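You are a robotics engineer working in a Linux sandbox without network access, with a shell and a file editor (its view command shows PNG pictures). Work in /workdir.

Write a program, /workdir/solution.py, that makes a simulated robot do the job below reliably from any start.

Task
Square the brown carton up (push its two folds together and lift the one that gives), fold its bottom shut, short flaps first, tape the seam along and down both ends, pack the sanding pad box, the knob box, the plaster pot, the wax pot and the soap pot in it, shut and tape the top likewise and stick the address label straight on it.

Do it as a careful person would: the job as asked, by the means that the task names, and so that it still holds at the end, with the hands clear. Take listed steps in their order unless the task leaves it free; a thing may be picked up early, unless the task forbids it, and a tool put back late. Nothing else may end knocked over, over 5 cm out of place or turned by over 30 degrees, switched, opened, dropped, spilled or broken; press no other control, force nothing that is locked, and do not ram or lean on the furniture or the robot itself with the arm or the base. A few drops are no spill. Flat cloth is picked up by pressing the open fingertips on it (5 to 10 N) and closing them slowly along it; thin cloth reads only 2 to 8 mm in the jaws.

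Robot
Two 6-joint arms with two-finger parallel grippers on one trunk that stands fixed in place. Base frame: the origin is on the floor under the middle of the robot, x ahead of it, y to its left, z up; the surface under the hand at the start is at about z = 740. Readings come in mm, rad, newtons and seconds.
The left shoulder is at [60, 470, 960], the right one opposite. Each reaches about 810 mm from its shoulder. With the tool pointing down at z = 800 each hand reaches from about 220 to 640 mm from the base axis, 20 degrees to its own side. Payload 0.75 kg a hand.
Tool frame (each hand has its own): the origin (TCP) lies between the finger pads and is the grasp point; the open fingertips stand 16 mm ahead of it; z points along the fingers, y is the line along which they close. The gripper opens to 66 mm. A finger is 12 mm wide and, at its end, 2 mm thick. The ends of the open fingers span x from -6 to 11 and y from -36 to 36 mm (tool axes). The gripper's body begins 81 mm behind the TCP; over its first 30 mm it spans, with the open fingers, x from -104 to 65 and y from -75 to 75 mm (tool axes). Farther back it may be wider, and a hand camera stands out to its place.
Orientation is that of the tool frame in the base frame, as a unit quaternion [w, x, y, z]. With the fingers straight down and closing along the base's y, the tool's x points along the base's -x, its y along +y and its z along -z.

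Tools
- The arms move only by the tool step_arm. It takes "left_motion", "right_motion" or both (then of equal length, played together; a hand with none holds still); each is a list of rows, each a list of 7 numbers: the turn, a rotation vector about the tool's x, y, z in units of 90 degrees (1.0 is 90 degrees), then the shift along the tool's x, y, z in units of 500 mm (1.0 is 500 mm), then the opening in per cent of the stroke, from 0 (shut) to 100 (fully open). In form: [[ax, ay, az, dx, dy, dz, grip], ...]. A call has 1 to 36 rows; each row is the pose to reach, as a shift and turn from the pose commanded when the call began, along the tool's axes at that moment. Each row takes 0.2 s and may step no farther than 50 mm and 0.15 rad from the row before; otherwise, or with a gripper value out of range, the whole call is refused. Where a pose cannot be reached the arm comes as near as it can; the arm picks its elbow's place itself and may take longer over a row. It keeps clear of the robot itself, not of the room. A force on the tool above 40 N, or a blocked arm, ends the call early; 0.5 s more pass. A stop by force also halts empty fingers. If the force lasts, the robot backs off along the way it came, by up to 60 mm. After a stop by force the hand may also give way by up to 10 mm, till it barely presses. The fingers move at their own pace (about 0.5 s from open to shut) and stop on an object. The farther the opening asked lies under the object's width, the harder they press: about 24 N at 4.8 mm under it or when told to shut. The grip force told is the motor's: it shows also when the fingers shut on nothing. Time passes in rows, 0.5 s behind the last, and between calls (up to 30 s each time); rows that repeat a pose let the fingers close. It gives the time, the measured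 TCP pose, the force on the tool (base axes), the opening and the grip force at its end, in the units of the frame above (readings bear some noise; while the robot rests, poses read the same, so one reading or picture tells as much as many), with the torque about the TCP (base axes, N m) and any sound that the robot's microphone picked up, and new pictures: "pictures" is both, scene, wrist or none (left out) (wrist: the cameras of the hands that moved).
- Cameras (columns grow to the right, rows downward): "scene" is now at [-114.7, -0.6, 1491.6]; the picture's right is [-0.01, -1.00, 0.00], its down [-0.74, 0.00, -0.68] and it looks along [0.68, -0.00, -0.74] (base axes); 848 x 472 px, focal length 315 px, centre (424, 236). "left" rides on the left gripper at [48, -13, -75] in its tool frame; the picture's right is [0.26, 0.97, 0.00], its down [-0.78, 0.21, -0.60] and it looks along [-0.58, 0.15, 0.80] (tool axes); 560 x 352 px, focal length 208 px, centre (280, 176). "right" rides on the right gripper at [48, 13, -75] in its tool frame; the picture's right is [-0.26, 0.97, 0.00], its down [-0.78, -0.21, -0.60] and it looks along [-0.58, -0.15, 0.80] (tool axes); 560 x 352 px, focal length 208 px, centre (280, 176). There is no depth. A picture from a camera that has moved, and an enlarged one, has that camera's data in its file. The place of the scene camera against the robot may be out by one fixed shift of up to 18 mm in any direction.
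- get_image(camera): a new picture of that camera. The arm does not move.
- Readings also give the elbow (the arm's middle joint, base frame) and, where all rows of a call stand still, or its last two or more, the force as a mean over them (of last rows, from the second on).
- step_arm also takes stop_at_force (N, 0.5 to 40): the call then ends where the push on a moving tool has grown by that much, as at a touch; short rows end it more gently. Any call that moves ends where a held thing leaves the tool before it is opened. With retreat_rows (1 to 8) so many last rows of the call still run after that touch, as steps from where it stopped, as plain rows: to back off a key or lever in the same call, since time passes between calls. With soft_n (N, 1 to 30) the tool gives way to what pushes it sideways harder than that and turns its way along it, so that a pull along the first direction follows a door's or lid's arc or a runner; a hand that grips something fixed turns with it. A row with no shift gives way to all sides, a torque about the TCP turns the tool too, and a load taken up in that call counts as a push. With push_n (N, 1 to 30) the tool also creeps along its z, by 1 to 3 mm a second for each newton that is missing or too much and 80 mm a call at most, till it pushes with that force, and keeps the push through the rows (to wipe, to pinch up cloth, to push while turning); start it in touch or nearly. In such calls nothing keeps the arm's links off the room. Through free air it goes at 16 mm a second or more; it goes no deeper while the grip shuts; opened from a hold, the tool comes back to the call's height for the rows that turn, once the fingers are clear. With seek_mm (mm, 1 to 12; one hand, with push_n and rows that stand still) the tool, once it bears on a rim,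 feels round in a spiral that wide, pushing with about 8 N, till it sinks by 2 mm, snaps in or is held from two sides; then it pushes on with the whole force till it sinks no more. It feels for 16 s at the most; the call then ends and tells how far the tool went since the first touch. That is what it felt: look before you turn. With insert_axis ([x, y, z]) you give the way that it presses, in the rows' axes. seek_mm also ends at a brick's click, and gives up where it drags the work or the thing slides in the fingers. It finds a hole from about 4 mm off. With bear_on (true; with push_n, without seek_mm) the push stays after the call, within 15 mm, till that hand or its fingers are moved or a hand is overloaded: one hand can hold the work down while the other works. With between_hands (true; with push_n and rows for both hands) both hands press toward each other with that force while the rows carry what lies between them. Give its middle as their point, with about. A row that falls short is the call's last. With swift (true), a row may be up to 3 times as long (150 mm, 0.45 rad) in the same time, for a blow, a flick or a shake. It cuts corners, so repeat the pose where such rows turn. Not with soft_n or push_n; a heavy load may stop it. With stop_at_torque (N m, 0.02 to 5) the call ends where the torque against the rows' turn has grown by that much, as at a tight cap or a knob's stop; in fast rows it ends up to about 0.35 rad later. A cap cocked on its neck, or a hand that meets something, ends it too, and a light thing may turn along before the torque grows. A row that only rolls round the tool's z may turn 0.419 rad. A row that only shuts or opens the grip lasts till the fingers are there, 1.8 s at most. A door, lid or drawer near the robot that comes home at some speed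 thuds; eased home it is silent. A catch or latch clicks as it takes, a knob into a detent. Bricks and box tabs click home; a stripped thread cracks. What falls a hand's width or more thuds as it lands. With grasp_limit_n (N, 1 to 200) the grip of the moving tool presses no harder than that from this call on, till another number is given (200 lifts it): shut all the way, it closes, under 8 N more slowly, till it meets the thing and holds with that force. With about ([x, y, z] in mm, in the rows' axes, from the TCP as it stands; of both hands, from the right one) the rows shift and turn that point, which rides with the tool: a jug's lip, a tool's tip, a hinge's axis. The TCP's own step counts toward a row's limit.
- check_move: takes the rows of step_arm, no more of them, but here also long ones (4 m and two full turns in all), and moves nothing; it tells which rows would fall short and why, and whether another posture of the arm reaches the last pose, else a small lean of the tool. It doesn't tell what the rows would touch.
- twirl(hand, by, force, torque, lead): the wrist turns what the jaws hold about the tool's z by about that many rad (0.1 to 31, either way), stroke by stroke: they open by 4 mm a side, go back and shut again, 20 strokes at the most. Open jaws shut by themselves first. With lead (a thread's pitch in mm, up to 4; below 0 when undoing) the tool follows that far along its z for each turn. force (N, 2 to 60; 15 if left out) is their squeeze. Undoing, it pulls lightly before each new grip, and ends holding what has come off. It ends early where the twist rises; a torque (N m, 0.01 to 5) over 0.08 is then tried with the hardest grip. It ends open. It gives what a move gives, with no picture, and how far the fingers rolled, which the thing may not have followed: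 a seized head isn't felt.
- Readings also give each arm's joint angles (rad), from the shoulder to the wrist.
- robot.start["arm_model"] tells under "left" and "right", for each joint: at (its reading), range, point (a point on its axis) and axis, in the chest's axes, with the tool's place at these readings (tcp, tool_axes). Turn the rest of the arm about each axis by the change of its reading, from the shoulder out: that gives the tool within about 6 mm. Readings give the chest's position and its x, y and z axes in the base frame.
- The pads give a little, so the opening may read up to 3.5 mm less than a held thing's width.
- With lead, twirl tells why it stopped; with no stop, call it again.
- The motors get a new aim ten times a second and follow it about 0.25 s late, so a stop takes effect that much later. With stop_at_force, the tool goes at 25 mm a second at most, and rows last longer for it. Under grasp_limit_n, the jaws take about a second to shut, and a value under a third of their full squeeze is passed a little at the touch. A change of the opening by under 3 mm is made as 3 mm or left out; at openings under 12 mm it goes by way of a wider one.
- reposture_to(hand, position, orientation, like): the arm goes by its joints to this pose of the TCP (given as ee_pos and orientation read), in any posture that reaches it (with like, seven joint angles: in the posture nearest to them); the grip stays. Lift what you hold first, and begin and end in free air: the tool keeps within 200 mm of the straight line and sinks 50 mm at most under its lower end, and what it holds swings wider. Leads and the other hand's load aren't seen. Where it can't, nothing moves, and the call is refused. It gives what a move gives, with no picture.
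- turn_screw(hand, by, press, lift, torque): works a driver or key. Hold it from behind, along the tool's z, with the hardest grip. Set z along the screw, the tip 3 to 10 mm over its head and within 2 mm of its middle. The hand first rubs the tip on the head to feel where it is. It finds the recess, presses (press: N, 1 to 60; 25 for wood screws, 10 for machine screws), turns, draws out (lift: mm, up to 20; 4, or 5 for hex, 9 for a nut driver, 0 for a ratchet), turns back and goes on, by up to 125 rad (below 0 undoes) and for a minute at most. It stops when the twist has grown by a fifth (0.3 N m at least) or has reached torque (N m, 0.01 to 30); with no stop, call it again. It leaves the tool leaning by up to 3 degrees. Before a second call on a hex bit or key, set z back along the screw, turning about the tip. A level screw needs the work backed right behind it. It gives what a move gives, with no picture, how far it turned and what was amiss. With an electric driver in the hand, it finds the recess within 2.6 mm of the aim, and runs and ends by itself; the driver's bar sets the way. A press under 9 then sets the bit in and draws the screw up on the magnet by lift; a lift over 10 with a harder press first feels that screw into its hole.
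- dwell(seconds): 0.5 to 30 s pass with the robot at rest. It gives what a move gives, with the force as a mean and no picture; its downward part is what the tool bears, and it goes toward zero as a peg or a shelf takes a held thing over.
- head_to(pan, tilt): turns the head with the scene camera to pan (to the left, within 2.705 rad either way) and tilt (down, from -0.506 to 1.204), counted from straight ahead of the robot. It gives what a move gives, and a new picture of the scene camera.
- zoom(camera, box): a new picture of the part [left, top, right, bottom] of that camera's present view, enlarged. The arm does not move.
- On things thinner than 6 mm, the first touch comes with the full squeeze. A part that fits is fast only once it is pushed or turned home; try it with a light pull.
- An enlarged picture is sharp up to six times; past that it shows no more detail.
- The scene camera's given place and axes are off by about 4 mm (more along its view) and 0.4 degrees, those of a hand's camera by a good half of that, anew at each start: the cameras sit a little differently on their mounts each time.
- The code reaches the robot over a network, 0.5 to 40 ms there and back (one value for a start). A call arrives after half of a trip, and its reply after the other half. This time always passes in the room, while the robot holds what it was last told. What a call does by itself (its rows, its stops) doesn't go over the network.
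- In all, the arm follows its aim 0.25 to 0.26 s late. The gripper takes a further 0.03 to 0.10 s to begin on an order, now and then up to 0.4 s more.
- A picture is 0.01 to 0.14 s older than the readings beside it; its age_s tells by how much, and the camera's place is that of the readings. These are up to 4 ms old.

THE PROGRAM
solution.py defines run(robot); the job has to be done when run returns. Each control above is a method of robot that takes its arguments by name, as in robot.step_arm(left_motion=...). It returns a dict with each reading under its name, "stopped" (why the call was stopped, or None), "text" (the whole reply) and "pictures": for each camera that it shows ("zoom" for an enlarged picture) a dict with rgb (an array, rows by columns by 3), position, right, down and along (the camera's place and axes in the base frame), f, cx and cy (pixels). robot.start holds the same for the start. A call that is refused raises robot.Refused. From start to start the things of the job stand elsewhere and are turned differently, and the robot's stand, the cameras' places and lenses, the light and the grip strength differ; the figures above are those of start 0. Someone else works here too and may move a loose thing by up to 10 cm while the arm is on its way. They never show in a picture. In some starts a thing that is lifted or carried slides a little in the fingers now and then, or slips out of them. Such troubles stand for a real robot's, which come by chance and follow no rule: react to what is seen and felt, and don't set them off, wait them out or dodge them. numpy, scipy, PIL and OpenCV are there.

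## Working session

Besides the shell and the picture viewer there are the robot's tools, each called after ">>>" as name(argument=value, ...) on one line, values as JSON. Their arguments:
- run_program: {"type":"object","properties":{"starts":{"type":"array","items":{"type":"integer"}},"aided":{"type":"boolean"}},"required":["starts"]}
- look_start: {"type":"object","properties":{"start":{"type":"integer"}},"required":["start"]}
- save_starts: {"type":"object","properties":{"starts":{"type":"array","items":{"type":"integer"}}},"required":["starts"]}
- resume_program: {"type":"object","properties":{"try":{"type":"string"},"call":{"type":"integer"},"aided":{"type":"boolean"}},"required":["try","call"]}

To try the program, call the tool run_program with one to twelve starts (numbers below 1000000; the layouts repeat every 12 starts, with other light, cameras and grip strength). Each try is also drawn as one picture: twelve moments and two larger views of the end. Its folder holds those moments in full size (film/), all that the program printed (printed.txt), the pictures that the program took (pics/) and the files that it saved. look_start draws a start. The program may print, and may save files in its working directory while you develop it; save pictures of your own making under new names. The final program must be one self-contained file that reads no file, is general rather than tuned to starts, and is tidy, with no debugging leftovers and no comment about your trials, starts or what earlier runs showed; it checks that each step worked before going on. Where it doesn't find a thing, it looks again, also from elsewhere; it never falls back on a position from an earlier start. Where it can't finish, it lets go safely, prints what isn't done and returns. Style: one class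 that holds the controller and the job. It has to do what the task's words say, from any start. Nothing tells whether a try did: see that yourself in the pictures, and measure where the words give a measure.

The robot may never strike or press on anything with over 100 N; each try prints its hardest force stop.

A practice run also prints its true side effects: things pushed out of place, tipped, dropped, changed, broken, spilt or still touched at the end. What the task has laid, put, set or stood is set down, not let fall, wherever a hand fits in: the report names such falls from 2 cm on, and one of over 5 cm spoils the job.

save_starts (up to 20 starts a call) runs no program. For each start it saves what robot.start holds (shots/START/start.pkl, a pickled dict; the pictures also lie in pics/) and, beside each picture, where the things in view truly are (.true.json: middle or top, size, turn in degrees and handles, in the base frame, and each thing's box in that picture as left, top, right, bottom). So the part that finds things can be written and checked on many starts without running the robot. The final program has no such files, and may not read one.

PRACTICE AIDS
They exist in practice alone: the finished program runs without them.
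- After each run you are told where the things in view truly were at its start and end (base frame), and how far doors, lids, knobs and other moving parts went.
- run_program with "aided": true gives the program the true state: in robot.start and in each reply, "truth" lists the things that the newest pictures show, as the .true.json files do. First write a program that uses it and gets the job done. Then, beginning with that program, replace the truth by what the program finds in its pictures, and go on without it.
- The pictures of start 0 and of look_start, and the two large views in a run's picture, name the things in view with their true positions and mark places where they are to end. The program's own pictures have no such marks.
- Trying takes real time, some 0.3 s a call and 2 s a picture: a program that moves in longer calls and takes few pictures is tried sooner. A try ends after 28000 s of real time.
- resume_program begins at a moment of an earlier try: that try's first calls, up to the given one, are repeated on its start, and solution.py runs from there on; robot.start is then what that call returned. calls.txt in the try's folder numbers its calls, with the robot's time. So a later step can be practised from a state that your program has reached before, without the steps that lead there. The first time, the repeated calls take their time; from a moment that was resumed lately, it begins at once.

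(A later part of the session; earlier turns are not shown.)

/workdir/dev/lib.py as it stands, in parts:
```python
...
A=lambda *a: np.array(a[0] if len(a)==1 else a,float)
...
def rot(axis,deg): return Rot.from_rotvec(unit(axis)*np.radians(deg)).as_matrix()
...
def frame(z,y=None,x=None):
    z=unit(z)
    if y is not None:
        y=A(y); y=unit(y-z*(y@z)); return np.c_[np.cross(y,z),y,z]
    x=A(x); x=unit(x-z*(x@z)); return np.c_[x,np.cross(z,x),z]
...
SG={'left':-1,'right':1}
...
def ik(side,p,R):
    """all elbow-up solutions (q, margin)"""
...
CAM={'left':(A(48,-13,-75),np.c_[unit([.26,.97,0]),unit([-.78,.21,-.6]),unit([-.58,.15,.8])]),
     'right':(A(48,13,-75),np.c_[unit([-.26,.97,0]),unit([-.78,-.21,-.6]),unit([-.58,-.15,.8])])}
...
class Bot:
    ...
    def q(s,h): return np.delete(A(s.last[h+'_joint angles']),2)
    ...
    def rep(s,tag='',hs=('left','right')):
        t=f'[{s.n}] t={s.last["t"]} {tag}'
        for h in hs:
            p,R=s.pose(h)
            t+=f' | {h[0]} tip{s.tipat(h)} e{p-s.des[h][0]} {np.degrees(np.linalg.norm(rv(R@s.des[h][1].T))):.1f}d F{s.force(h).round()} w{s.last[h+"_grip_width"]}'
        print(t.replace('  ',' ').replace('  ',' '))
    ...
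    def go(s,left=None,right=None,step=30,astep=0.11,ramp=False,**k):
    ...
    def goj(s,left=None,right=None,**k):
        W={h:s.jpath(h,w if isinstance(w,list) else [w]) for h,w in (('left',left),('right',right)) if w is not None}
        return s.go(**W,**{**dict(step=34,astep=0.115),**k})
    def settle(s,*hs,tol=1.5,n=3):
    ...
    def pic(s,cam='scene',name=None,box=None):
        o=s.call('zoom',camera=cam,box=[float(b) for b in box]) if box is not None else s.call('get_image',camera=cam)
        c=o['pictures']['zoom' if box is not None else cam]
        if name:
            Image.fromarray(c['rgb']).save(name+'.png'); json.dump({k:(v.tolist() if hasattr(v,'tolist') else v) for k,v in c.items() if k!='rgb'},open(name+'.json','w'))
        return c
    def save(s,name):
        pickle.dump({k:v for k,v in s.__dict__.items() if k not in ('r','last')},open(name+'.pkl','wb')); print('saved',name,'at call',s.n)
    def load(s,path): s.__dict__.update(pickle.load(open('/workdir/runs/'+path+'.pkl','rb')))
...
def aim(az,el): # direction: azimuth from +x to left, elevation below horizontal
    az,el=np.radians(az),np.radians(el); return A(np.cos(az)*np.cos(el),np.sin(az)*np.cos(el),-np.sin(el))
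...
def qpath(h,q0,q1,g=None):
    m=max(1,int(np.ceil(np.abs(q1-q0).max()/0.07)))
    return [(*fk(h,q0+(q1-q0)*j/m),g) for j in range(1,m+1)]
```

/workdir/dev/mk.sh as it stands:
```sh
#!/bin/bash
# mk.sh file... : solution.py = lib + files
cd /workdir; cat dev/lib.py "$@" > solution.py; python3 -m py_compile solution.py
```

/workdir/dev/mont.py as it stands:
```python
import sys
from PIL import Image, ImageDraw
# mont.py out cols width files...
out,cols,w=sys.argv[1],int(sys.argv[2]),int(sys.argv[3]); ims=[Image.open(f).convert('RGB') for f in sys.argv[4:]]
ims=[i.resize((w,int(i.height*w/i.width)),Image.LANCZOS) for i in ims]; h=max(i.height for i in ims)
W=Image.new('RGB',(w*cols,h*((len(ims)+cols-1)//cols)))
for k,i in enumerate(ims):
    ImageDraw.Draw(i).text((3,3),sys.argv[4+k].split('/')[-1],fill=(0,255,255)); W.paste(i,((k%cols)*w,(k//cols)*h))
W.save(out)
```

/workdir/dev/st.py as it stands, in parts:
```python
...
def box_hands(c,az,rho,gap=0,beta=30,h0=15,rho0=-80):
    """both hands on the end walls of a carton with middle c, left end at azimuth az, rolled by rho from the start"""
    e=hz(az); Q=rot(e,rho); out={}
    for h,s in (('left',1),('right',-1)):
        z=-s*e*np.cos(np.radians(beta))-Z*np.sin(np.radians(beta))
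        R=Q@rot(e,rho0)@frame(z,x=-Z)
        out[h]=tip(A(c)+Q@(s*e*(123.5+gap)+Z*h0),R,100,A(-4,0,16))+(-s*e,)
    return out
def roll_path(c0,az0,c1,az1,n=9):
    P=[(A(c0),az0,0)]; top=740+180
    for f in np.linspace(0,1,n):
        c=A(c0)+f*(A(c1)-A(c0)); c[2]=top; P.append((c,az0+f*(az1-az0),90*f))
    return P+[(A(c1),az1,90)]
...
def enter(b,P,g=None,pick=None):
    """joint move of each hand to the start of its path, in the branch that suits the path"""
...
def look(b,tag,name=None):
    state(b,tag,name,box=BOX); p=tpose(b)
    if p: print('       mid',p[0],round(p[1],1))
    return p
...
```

View /workdir/tmp/a.png

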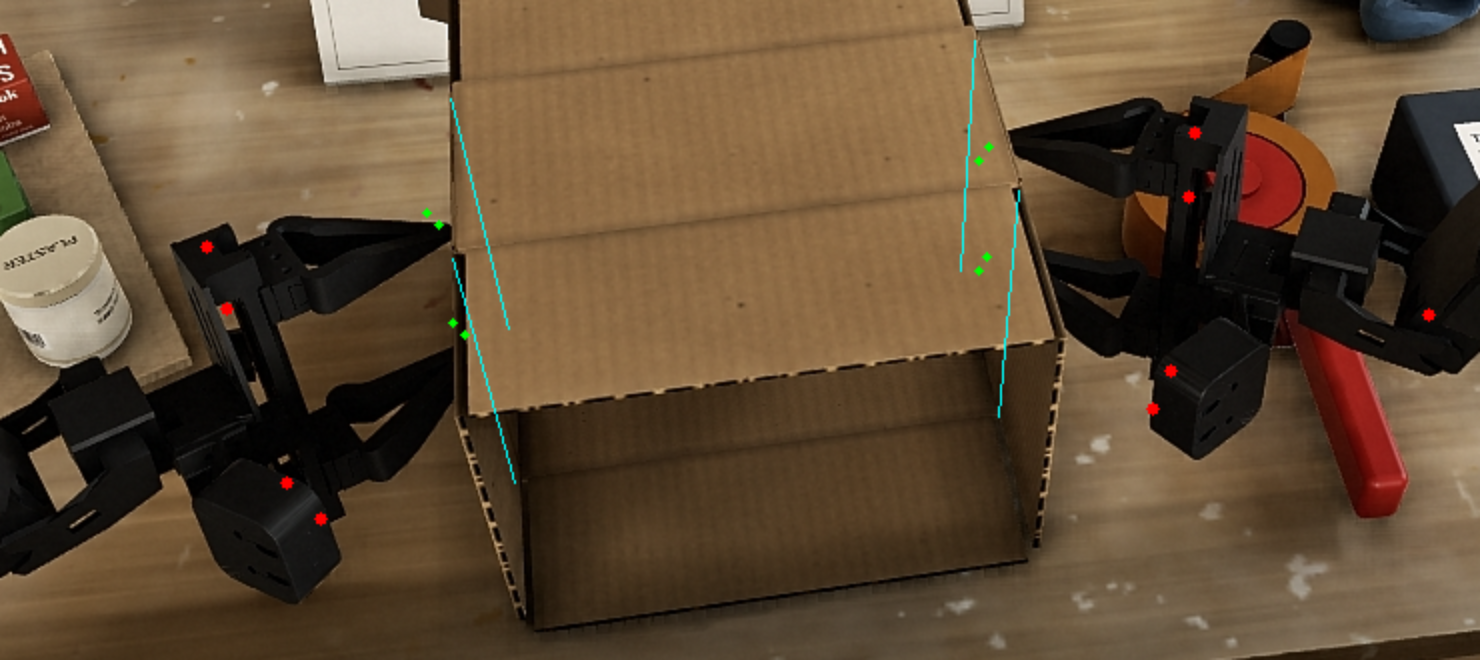

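```bash
cd /workdir && cat > dev/e1.py <<'EOF'
def run(robot):
    b=Bot(robot); b.load('020_start6/s1')
    path=roll_path(A(435.5,-18,828),91.2,[400,-10,876],90); P=4
    def H(c,az,rho,gap,F,dz=0):
        d=box_hands(A(c)+Z*dz,az,rho,gap); return {h:(*w[:3],w[3]*F) for h,w in d.items()}
    S=[H(*path[0],30,0,110),H(*path[0],14,0),H(*path[0],0,0),H(*path[0],0,P)]+[H(*p,0,P) for p in path[1:]]
    enter(b,{h:[s[h] for s in S] for h in SG},100)
    b.go(**S[1]); b.settle('left','right'); b.rep('beside')
    b.go(**S[2],step=4); b.go(**S[3]); b.rep('held'); b.save('s')
    for dz in (5,20,50,92):
        b.go(**H(*path[0],0,P,dz),step=10); b.rep(dz); look(b,'',f'u{dz}')
    for s in S[5:10]:
        b.go(**s,step=15,astep=.08); b.rep(); look(b,'',f'w{b.n}')
        if b.truth['brown carton left wall']['now']<78: break
EOF
dev/mk.sh dev/st.py dev/e1.py
```

```text
(no output)
```

>>> resume_program(try="020_start6", call=36, aided=true)

```text
start 6: the program ran to its end; ended at 107 s after 20 calls; force stops 0; side effects: parcel right is still touched; parcel left is still touched; parcel right bottom is still touched; picture: runs/022_start6/film.png
truly, at the start (base frame, mm): brown carton middle [435.0, 80.0, 742.0], turned -90.0 degrees; sanding pad box middle [567.0, 392.0, 766.0], turned 114.0 degrees; brown carton inside top [390.0, 80.0, 828.0], turned -90.0 degrees; knob box middle [665.0, 388.0, 769.0], turned 114.0 degrees; plaster pot middle [502.0, 317.0, 780.0], turned 114.0 degrees; wax pot middle [630.0, 466.0, 769.0], turned 114.0 degrees; soap pot middle [467.0, 396.0, 783.0], turned 114.0 degrees; address label middle [439.0, -445.0, 815.0], turned -90.0 degrees; brown carton back bottom flap middle [341.0, -90.0, 752.0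], turned to 0.0 degrees (shut 90.0, open 0.0); brown carton back wall middle [435.0, -90.0, 752.0], turned to 178.0 degrees (shut 90.0, open 0.0); brown carton front bottom flap middle [341.0, 80.0, 742.0], turned to 0.0 degrees (shut 90.0, open 0.0); brown carton left bottom flap middle [345.0, 115.0, 749.0], turned to 0.0 degrees (shut 90.0, open 0.0); brown carton back top flap middle [529.0, -90.0, 752.0], turned to 0.0 degrees (shut 90.0, open 0.0); brown carton left wall middle [435.0, 115.0, 749.0], turned to 2.0 degrees (shut 90.0, open 0.0); brown carton front top flap middle [529.0, 80.0, 742.0], turned to 0.0 degrees (shut 90.0, open 0.0); brown carton left top flap middle [525.0, 115.0, 749.0], turned to 0.0 degrees (shut 90.0, open 0.0)
truly, at the end (base frame, mm): brown carton middle [431.0, 4.0, 787.0], turned -71.0 degrees; sanding pad box middle [567.0, 392.0, 766.0], turned 114.0 degrees; brown carton inside top [397.0, 15.0, 878.0], turned -71.0 degrees; knob box middle [665.0, 388.0, 769.0], turned 114.0 degrees; plaster pot middle [502.0, 317.0, 780.0], turned 114.0 degrees; wax pot middle [630.0, 466.0, 769.0], turned 114.0 degrees; soap pot middle [467.0, 396.0, 783.0], turned 114.0 degrees; address label middle [439.0, -445.0, 815.0], turned -90.0 degrees; brown carton right bottom flap middle [401.0, -141.0, 914.0], turned to 1.6 degrees (shut 90.0, open 0.0); brown carton right wall middle [487.0, -117.0, 899.0], turned to 67.8 degrees (shut 90.0, open 0.0); brown carton left wall middle [411.0, 108.0, 845.0], turned to 67.8 degrees (shut 90.0, open 0.0); brown carton left bottom flap middle [326.0, 83.0, 860.0], turned to -0.1 degrees (shut 90.0, open 0.0); brown carton back bottom flap middle [377.0, -38.0, 972.0], turned to 0.1 degrees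 (shut 90.0, open 0.0); brown carton back wall middle [466.0, -12.0, 957.0], turned to 112.2 degrees (shut 90.0, open 0.0); brown carton left top flap middle [496.0, 133.0, 830.0], turned to -0.1 degrees (shut 90.0, open 0.0); brown carton right top flap middle [572.0, -92.0, 884.0], turned to 0.0 degrees (shut 90.0, open 0.0)
truly, parts that move: brown carton back bottom flap turns from 90 (shut) to 0 (open) degrees: 0 at the start, 0 to 0.1 on the way, 0.1 at the end; brown carton back wall turns from 90 (shut) to 0 (open) degrees: 178 at the start, 89.1 to 178 on the way, 112.2 at the end; brown carton front bottom flap turns from 90 (shut) to 0 (open) degrees: 0 at the start, 0 to 0 on the way, 0 at the end; brown carton left bottom flap turns from 90 (shut) to 0 (open) degrees: 0 at the start, -0.1 to 0 on the way, -0.1 at the end; brown carton back top flap turns from 90 (shut) to 0 (open) degrees: 0 at the start, 0 to 0.1 on the way, 0.1 at the end; brown carton left wall turns from 90 (shut) to 0 (open) degrees: 2 at the start, 2 to 90.9 on the way, 67.8 at the end; brown carton front top flap turns from 90 (shut) to 0 (open) degrees: 0 at the start, 0 to 0 on the way, 0 at the end; brown carton left top flap turns from 90 (shut) to 0 (open) degrees: 0 at the start, -0.1 to 0 on the way, -0.1 at the end
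```

```bash
cd /workdir && cat runs/022_start6/log.txt
```

```text
[40] t=95.8 beside | l tip[439.2 122.4 842.2] e[ 1.5 -0.2 0.1] 0.4d F[3. 0. 2.] w65.9 | r tip[ 443.4 -157.4 841.1] e[-0.1 1. -1. ] 0.1d F[0. 0. 1.] w65.9
[42] t=97.8 held | l tip[441.5 111.8 841.4] e[ 3.4 3.1 -0.7] 0.7d F[-4. 12. 5.] w65.6 | r tip[ 449.2 -149.2 842. ] e[ 5.6 -4.7 -0.1] 1.2d F[-0. -8. 3.] w65.9
saved s at call 42
[43] t=98.7 5 | l tip[436.6 109.9 841.5] e[-1.4 1.3 -5.4] 0.8d F[ 3. 7. -6.] w65.9 | r tip[ 445.6 -150.2 843.3] e[ 2.1 -5.7 -3.6] 1.3d F[ 3. -6. -7.] w65.9
      carton [435.0, -30.0, 742.0] yaw -88.0 tilt 0 bbf:0 bw:89 lbf:0 ltf:0 lw:91 rbf:0 rtf:0 rw:91
       mid [435.5 -28.  829.5] 92.1
[45] t=99.8 20 | l tip[435. 109.1 854.8] e[-2.9 0.6 -7.1] 1.0d F[ 2. 7. -7.] w65.9 | r tip[ 447.1 -150.1 858.8] e[ 3.5 -5.6 -3.1] 1.3d F[ 4. -7. -5.] w65.9
      carton [435.0, -30.0, 757.0] yaw -87.0 tilt 1 bbf:0 bw:90 lbf:0 ltf:0 lw:90 rbf:0 rtf:0 rw:90
       mid [435.  -28.5 844. ] 92.8
[47] t=101.2 50 | l tip[434.4 108.9 885. ] e[-3.5 0.4 -6.9] 0.8d F[ 2. 6. -7.] w65.9 | r tip[ 446.6 -150.4 889. ] e[ 3.1 -5.9 -3. ] 1.1d F[ 5. -6. -6.] w65.9
      carton [435.0, -29.0, 787.0] yaw -87.0 tilt 1 in [390.0, -30.0, 873.0] -87.0 bbf:0 bw:90 lbf:0 ltf:0 lw:90 rbf:0 rtf:0 rw:90
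       mid [435.  -28.5 873.5] 92.8
[49] t=102.9 92 | l tip[436. 108.7 925.3] e[-1.9 0.2 -8.6] 0.8d F[ 2. 6. -6.] w65.9 | r tip[ 445.9 -151.1 931.7] e[ 2.3 -6.6 -2.3] 1.3d F[ 4. -6. -6.] w65.9
      carton [436.0, -30.0, 828.0] yaw -88.0 tilt 2 in [391.0, -29.0, 915.0] -88.0 bbf:0 bw:91 lbf:0 ltf:0 lw:89 rbf:0 rtf:0 rw:89
       mid [435.5 -28.5 915. ] 92.1
[51] t=104.3 | l tip[432.2 108.7 926.6] e[-4.1 -0.9 -6.1] 1.0d F[-3. 8. -5.] w65.9 | r tip[ 444.7 -150.7 930.5] e[ 3.3 -7.1 -2.2] 1.5d F[-0. -8. -4.] w65.9
      carton [413.0, -29.0, 829.0] yaw -87.0 tilt 12 in [386.0, -26.0, 923.0] -87.0 bbf:0 bw:92 lbf:0 ltf:0 lw:88 rbf:0 rtf:0 rw:88
       mid [429.5 -28.5 914.5] 93.1
[53] t=105.6 | l tip[430.4 109.8 924.5] e[-4.3 -0.9 -6.4] 0.9d F[-2. 8. -6.] w65.9 | r tip[ 442.4 -149.4 928.4] e[ 3.4 -6.8 -2.5] 1.5d F[ 0. -8. -6.] w65.9
      carton [391.0, -26.0, 832.0] yaw -87.0 tilt 23 in [383.0, -21.0, 929.0] -87.0 bbf:0 bw:94 lbf:0 ltf:0 lw:86 rbf:0 rtf:0 rw:86
       mid [424.  -26.5 912.5] 93.3
[55] t=107.0 | l tip[423.5 103.5 927.4] e[-8.7 -7.9 -1.6] 1.8d F[-2. 2. -4.] w65.9 | r tip[ 432.9 -139.2 927.8] e[-3.1 2.2 -1. ] 1.0d F[ 0. -2. -5.] w65.9
      carton [430.0, 3.0, 789.0] yaw -71.0 tilt 17 in [397.0, 14.0, 880.0] -71.0 bbf:0 bw:112 lbf:0 ltf:0 lw:68 rbf:2 rtf:0 rw:68
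       mid [449.   -4.5 873.5] 108.7
```

```bash
cd /workdir
cat > dev/e1.py <<'EOF'
def run(robot):
    b=Bot(robot)
    def savepic(c,name,extra={}):
        Image.fromarray(c['rgb']).save(name+'.png'); json.dump({**{k:(v.tolist() if hasattr(v,'tolist') else v) for k,v in c.items() if k!='rgb'},**extra},open(name+'.json','w'))
    R0=frame(-Z,x=-X)
    b.goj(left=([250,620,1000],R0),right=([250,-620,1000],R0))
    i=0
    for u in (150,330,510):
        for v in (150,250):
            b.pic('scene',f's{i}',[u,v,u+212,v+118]); i+=1
    json.dump(b.truth,open('truth.json','w'))
    rng=np.random.default_rng(1); n=0
    while n<26:
        W={}
        for h,s in (('left',1),('right',-1)):
            while True:
                p=A(rng.uniform(300,560),s*rng.uniform(130,380),rng.uniform(900,1010))
                az=rng.uniform(-150,60)*s; el=rng.uniform(25,90)
                R=frame(aim(az,el),x=-Z if el<80 else -X)@rot(Z,rng.uniform(-170,170))
                al=R@CAM[h][1][:,2]; cp=p+R@CAM[h][0]
                if al[2]>-.6: continue
                g=cp+al*(740-cp[2])/al[2]
                if not(330<g[0]<600 and abs(g[1])<330): continue
                pts=[p+R@A(x) for x in ((0,0,16),(0,75,-85),(0,-75,-85),(-110,0,-110),(65,0,-75))]
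                if min(x[2] for x in pts)<870 or min(s*x[1] for x in pts)<60 or max(x[0] for x in pts)>620: continue
                c=[q for q,m in ik(h,p,R) if m>.2 and abs(q[3])<2.2]
                c=[q for q in c if all(w[0][2]>870 and s*w[0][1]>110 and w[0][0]<600 for w in qpath(h,b.qd[h],q))]
                if c: break
            W[h]=qpath(h,b.qd[h],c[rng.integers(len(c))])
        b.go(**W,step=36,astep=.12)
        for h in SG: savepic(b.pic(h),f'{h[0]}{n}',dict(q=b.q(h).tolist(),p=b.last[h+'_ee_pos'],o=b.last[h+'_orientation'],dir=b.dir[h].tolist(),qd=b.qd[h].tolist()))
        n+=1
EOF
dev/mk.sh dev/st.py dev/e1.py
```

```text
(no output)
```

>>> run_program(starts=[6], aided=true)

```text
start 6: the program ran to its end; ended at 264 s after 102 calls; force stops 0; side effects: none; picture: runs/023_start6/film.png
truly, at the start (base frame, mm): brown carton middle [435.0, 80.0, 742.0], turned -90.0 degrees; sanding pad box middle [567.0, 392.0, 766.0], turned 114.0 degrees; brown carton inside top [390.0, 80.0, 828.0], turned -90.0 degrees; knob box middle [665.0, 388.0, 769.0], turned 114.0 degrees; plaster pot middle [502.0, 317.0, 780.0], turned 114.0 degrees; wax pot middle [630.0, 466.0, 769.0], turned 114.0 degrees; soap pot middle [467.0, 396.0, 783.0], turned 114.0 degrees; address label middle [439.0, -445.0, 815.0], turned -90.0 degrees; brown carton back bottom flap middle [341.0, -90.0, 752.0], turned to 0.0 degrees (shut 90.0, open 0.0); brown carton back wall middle [435.0, -90.0, 752.0], turned to 178.0 degrees (shut 90.0, open 0.0); brown carton front bottom flap middle [341.0, 80.0, 742.0], turned to 0.0 degrees (shut 90.0, open 0.0); brown carton left bottom flap middle [345.0, 115.0, 749.0], turned to 0.0 degrees (shut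 90.0, open 0.0); brown carton back top flap middle [529.0, -90.0, 752.0], turned to 0.0 degrees (shut 90.0, open 0.0); brown carton left wall middle [435.0, 115.0, 749.0], turned to 2.0 degrees (shut 90.0, open 0.0); brown carton front top flap middle [529.0, 80.0, 742.0], turned to 0.0 degrees (shut 90.0, open 0.0); brown carton left top flap middle [525.0, 115.0, 749.0], turned to 0.0 degrees (shut 90.0, open 0.0)
truly, at the end (base frame, mm): brown carton middle [435.0, 80.0, 742.0], turned -90.0 degrees; sanding pad box middle [567.0, 392.0, 766.0], turned 114.0 degrees; brown carton inside top [390.0, 80.0, 828.0], turned -90.0 degrees; knob box middle [665.0, 388.0, 769.0], turned 114.0 degrees; plaster pot middle [502.0, 317.0, 780.0], turned 114.0 degrees; wax pot middle [630.0, 466.0, 769.0], turned 114.0 degrees; soap pot middle [467.0, 396.0, 783.0], turned 114.0 degrees; address label middle [439.0, -445.0, 815.0], turned -90.0 degrees; brown carton left wall middle [435.0, 115.0, 749.0], turned to 2.0 degrees (shut 90.0, open 0.0); brown carton left bottom flap middle [345.0, 115.0, 749.0], turned to 0.0 degrees (shut 90.0, open 0.0); brown carton front bottom flap middle [341.0, 80.0, 742.0], turned to 0.0 degrees (shut 90.0, open 0.0); brown carton left top flap middle [525.0, 115.0, 749.0], turned to 0.0 degrees (shut 90.0, open 0.0); red tape gun middle [454.0, -300.0, 769.0], turned 0.0 degrees; brown carton back wall middle [435.0, -90.0, 752.0], turned to 178.0 degrees (shut 90.0, open 0.0); brown carton back top flap middle [529.0, -90.0, 752.0], turned to 0.0 degrees (shut 90.0, open 0.0); brown carton front top flap middle [529.0, 80.0, 742.0], turned to 0.0 degrees (shut 90.0, open 0.0)
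truly, parts that move: brown carton back bottom flap turns from 90 (shut) to 0 (open) degrees: 0 at the start, 0 to 0 on the way, 0 at the end; brown carton back wall turns from 90 (shut) to 0 (open) degrees: 178 at the start, 178 to 178 on the way, 178 at the end; brown carton front bottom flap turns from 90 (shut) to 0 (open) degrees: 0 at the start, 0 to 0 on the way, 0 at the end; brown carton left bottom flap turns from 90 (shut) to 0 (open) degrees: 0 at the start, 0 to 0 on the way, 0 at the end; brown carton back top flap turns from 90 (shut) to 0 (open) degrees: 0 at the start, 0 to 0 on the way, 0 at the end; brown carton left wall turns from 90 (shut) to 0 (open) degrees: 2 at the start, 2 to 2 on the way, 2 at the end; brown carton front top flap turns from 90 (shut) to 0 (open) degrees: 0 at the start, 0 to 0 on the way, 0 at the end; brown carton left top flap turns from 90 (shut) to 0 (open) degrees: 0 at the start, 0 to 0 on the way, 0 at the end
```

```bash
cd /workdir && cat runs/023_start6/log.txt; cd runs/023_start6; python3 ../../dev/mont.py ../../tmp/a.png 4 400 s0.png s2.png s3.png s4.png l0.png l1.png l2.png l3.png r0.png r1.png r2.png r3.png
```

```text
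(no output)
```

View /workdir/tmp/a.png

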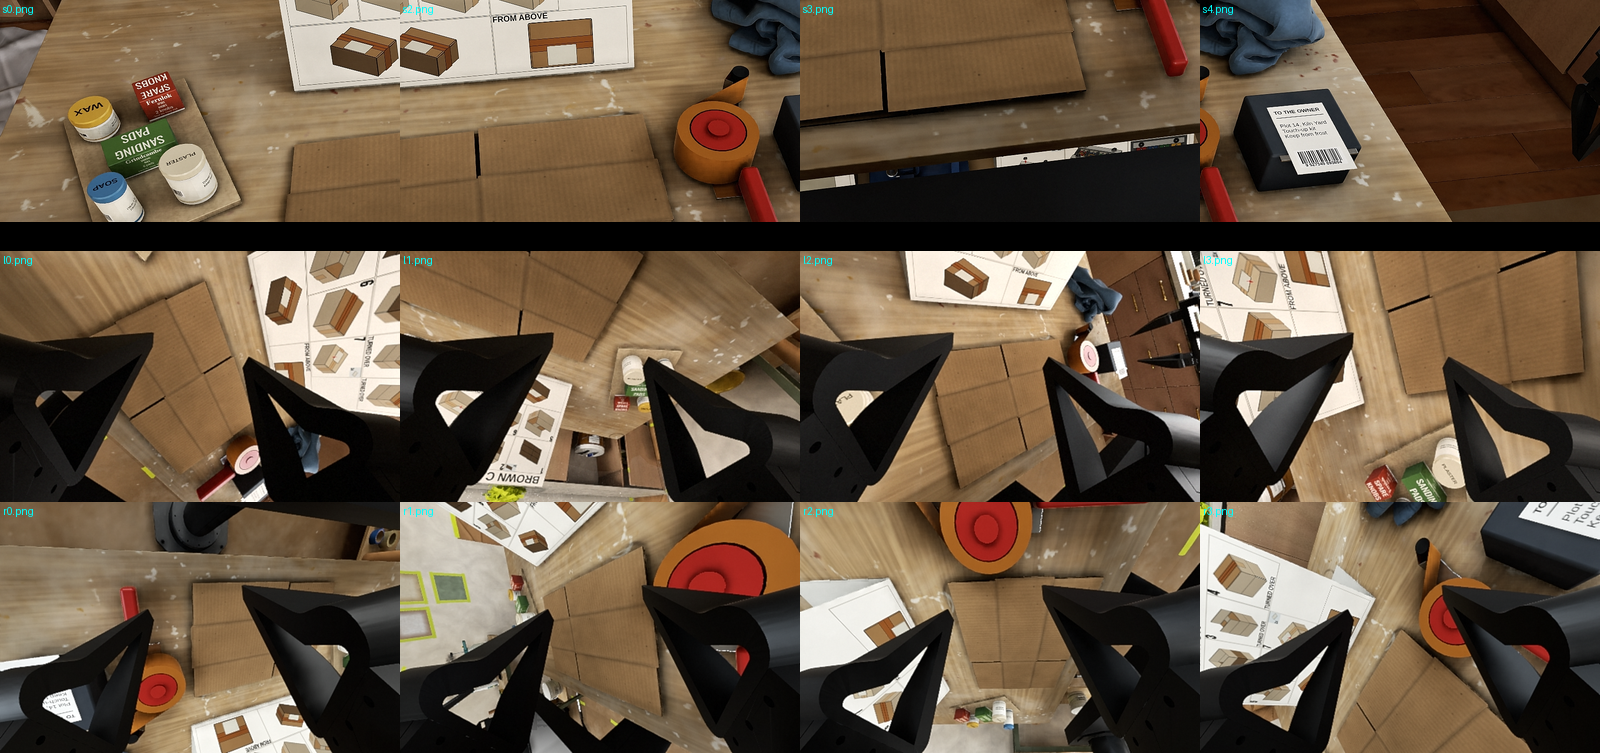

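```bash
cd /workdir && ls -la . dev runs | head -120
```

```text
.:
total 56
drwxr-xr-x  9 agent agent  4096 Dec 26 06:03 .
drwxr-xr-x 22 root  root   4096 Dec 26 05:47 ..
drwxr-xr-x  2 agent agent  4096 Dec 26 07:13 __pycache__
drwxr-xr-x  2 agent agent  4096 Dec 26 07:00 dev
drwxr-xr-x  2 agent agent  4096 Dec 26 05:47 pics
drwxr-xr-x 24 agent agent  4096 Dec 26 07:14 runs
drwxr-xr-x 14 agent agent  4096 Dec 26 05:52 shots
-rw-r--r--  1 agent agent 16232 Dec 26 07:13 solution.py
drwxr-xr-x  3 agent agent  4096 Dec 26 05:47 start0
drwxr-xr-x  2 agent agent  4096 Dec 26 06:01 tmp

dev:
total 44
drwxr-xr-x 2 agent agent  4096 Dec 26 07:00 .
drwxr-xr-x 9 agent agent  4096 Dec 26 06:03 ..
-rw-r--r-- 1 agent agent  1778 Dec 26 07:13 e1.py
-rw-r--r-- 1 agent agent 12005 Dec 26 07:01 lib.py
-rwxr-xr-x 1 agent agent   138 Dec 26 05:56 mk.sh
-rw-r--r-- 1 agent agent   506 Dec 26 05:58 mont.py
-rw-r--r-- 1 agent agent  1199 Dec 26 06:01 rect.py
-rw-r--r-- 1 agent agent  2449 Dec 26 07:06 st.py
-rw-r--r-- 1 agent agent  1337 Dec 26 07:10 t.py

runs:
total 96
drwxr-xr-x 24 agent agent 4096 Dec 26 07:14 .
drwxr-xr-x  9 agent agent 4096 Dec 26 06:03 ..
drwxr-xr-x  4 agent agent 4096 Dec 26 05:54 002_start5
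drwxr-xr-x  4 agent agent 4096 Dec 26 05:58 003_start5
drwxr-xr-x  4 agent agent 4096 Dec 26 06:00 004_start5
drwxr-xr-x  4 agent agent 4096 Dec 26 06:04 005_start6
drwxr-xr-x  4 agent agent 4096 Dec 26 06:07 006_start6
drwxr-xr-x  4 agent agent 4096 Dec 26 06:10 007_start6
drwxr-xr-x  4 agent agent 4096 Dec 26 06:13 008_start6
drwxr-xr-x  4 agent agent 4096 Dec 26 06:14 009_start6
drwxr-xr-x  4 agent agent 4096 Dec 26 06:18 010_start6
drwxr-xr-x  4 agent agent 4096 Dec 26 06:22 011_start6
drwxr-xr-x  4 agent agent 4096 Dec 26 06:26 012_start6
drwxr-xr-x  4 agent agent 4096 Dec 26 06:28 013_start6
drwxr-xr-x  4 agent agent 4096 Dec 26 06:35 014_start6
drwxr-xr-x  4 agent agent 4096 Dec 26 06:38 015_start6
drwxr-xr-x  4 agent agent 4096 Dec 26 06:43 016_start6
drwxr-xr-x  4 agent agent 4096 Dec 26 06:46 017_start6
drwxr-xr-x  4 agent agent 4096 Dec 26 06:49 018_start6
drwxr-xr-x  4 agent agent 4096 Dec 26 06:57 019_start6
drwxr-xr-x  4 agent agent 4096 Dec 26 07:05 020_start6
drwxr-xr-x  4 agent agent 4096 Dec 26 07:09 021_start6
drwxr-xr-x  4 agent agent 4096 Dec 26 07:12 022_start6
drwxr-xr-x  4 agent agent 4096 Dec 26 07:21 023_start6
```

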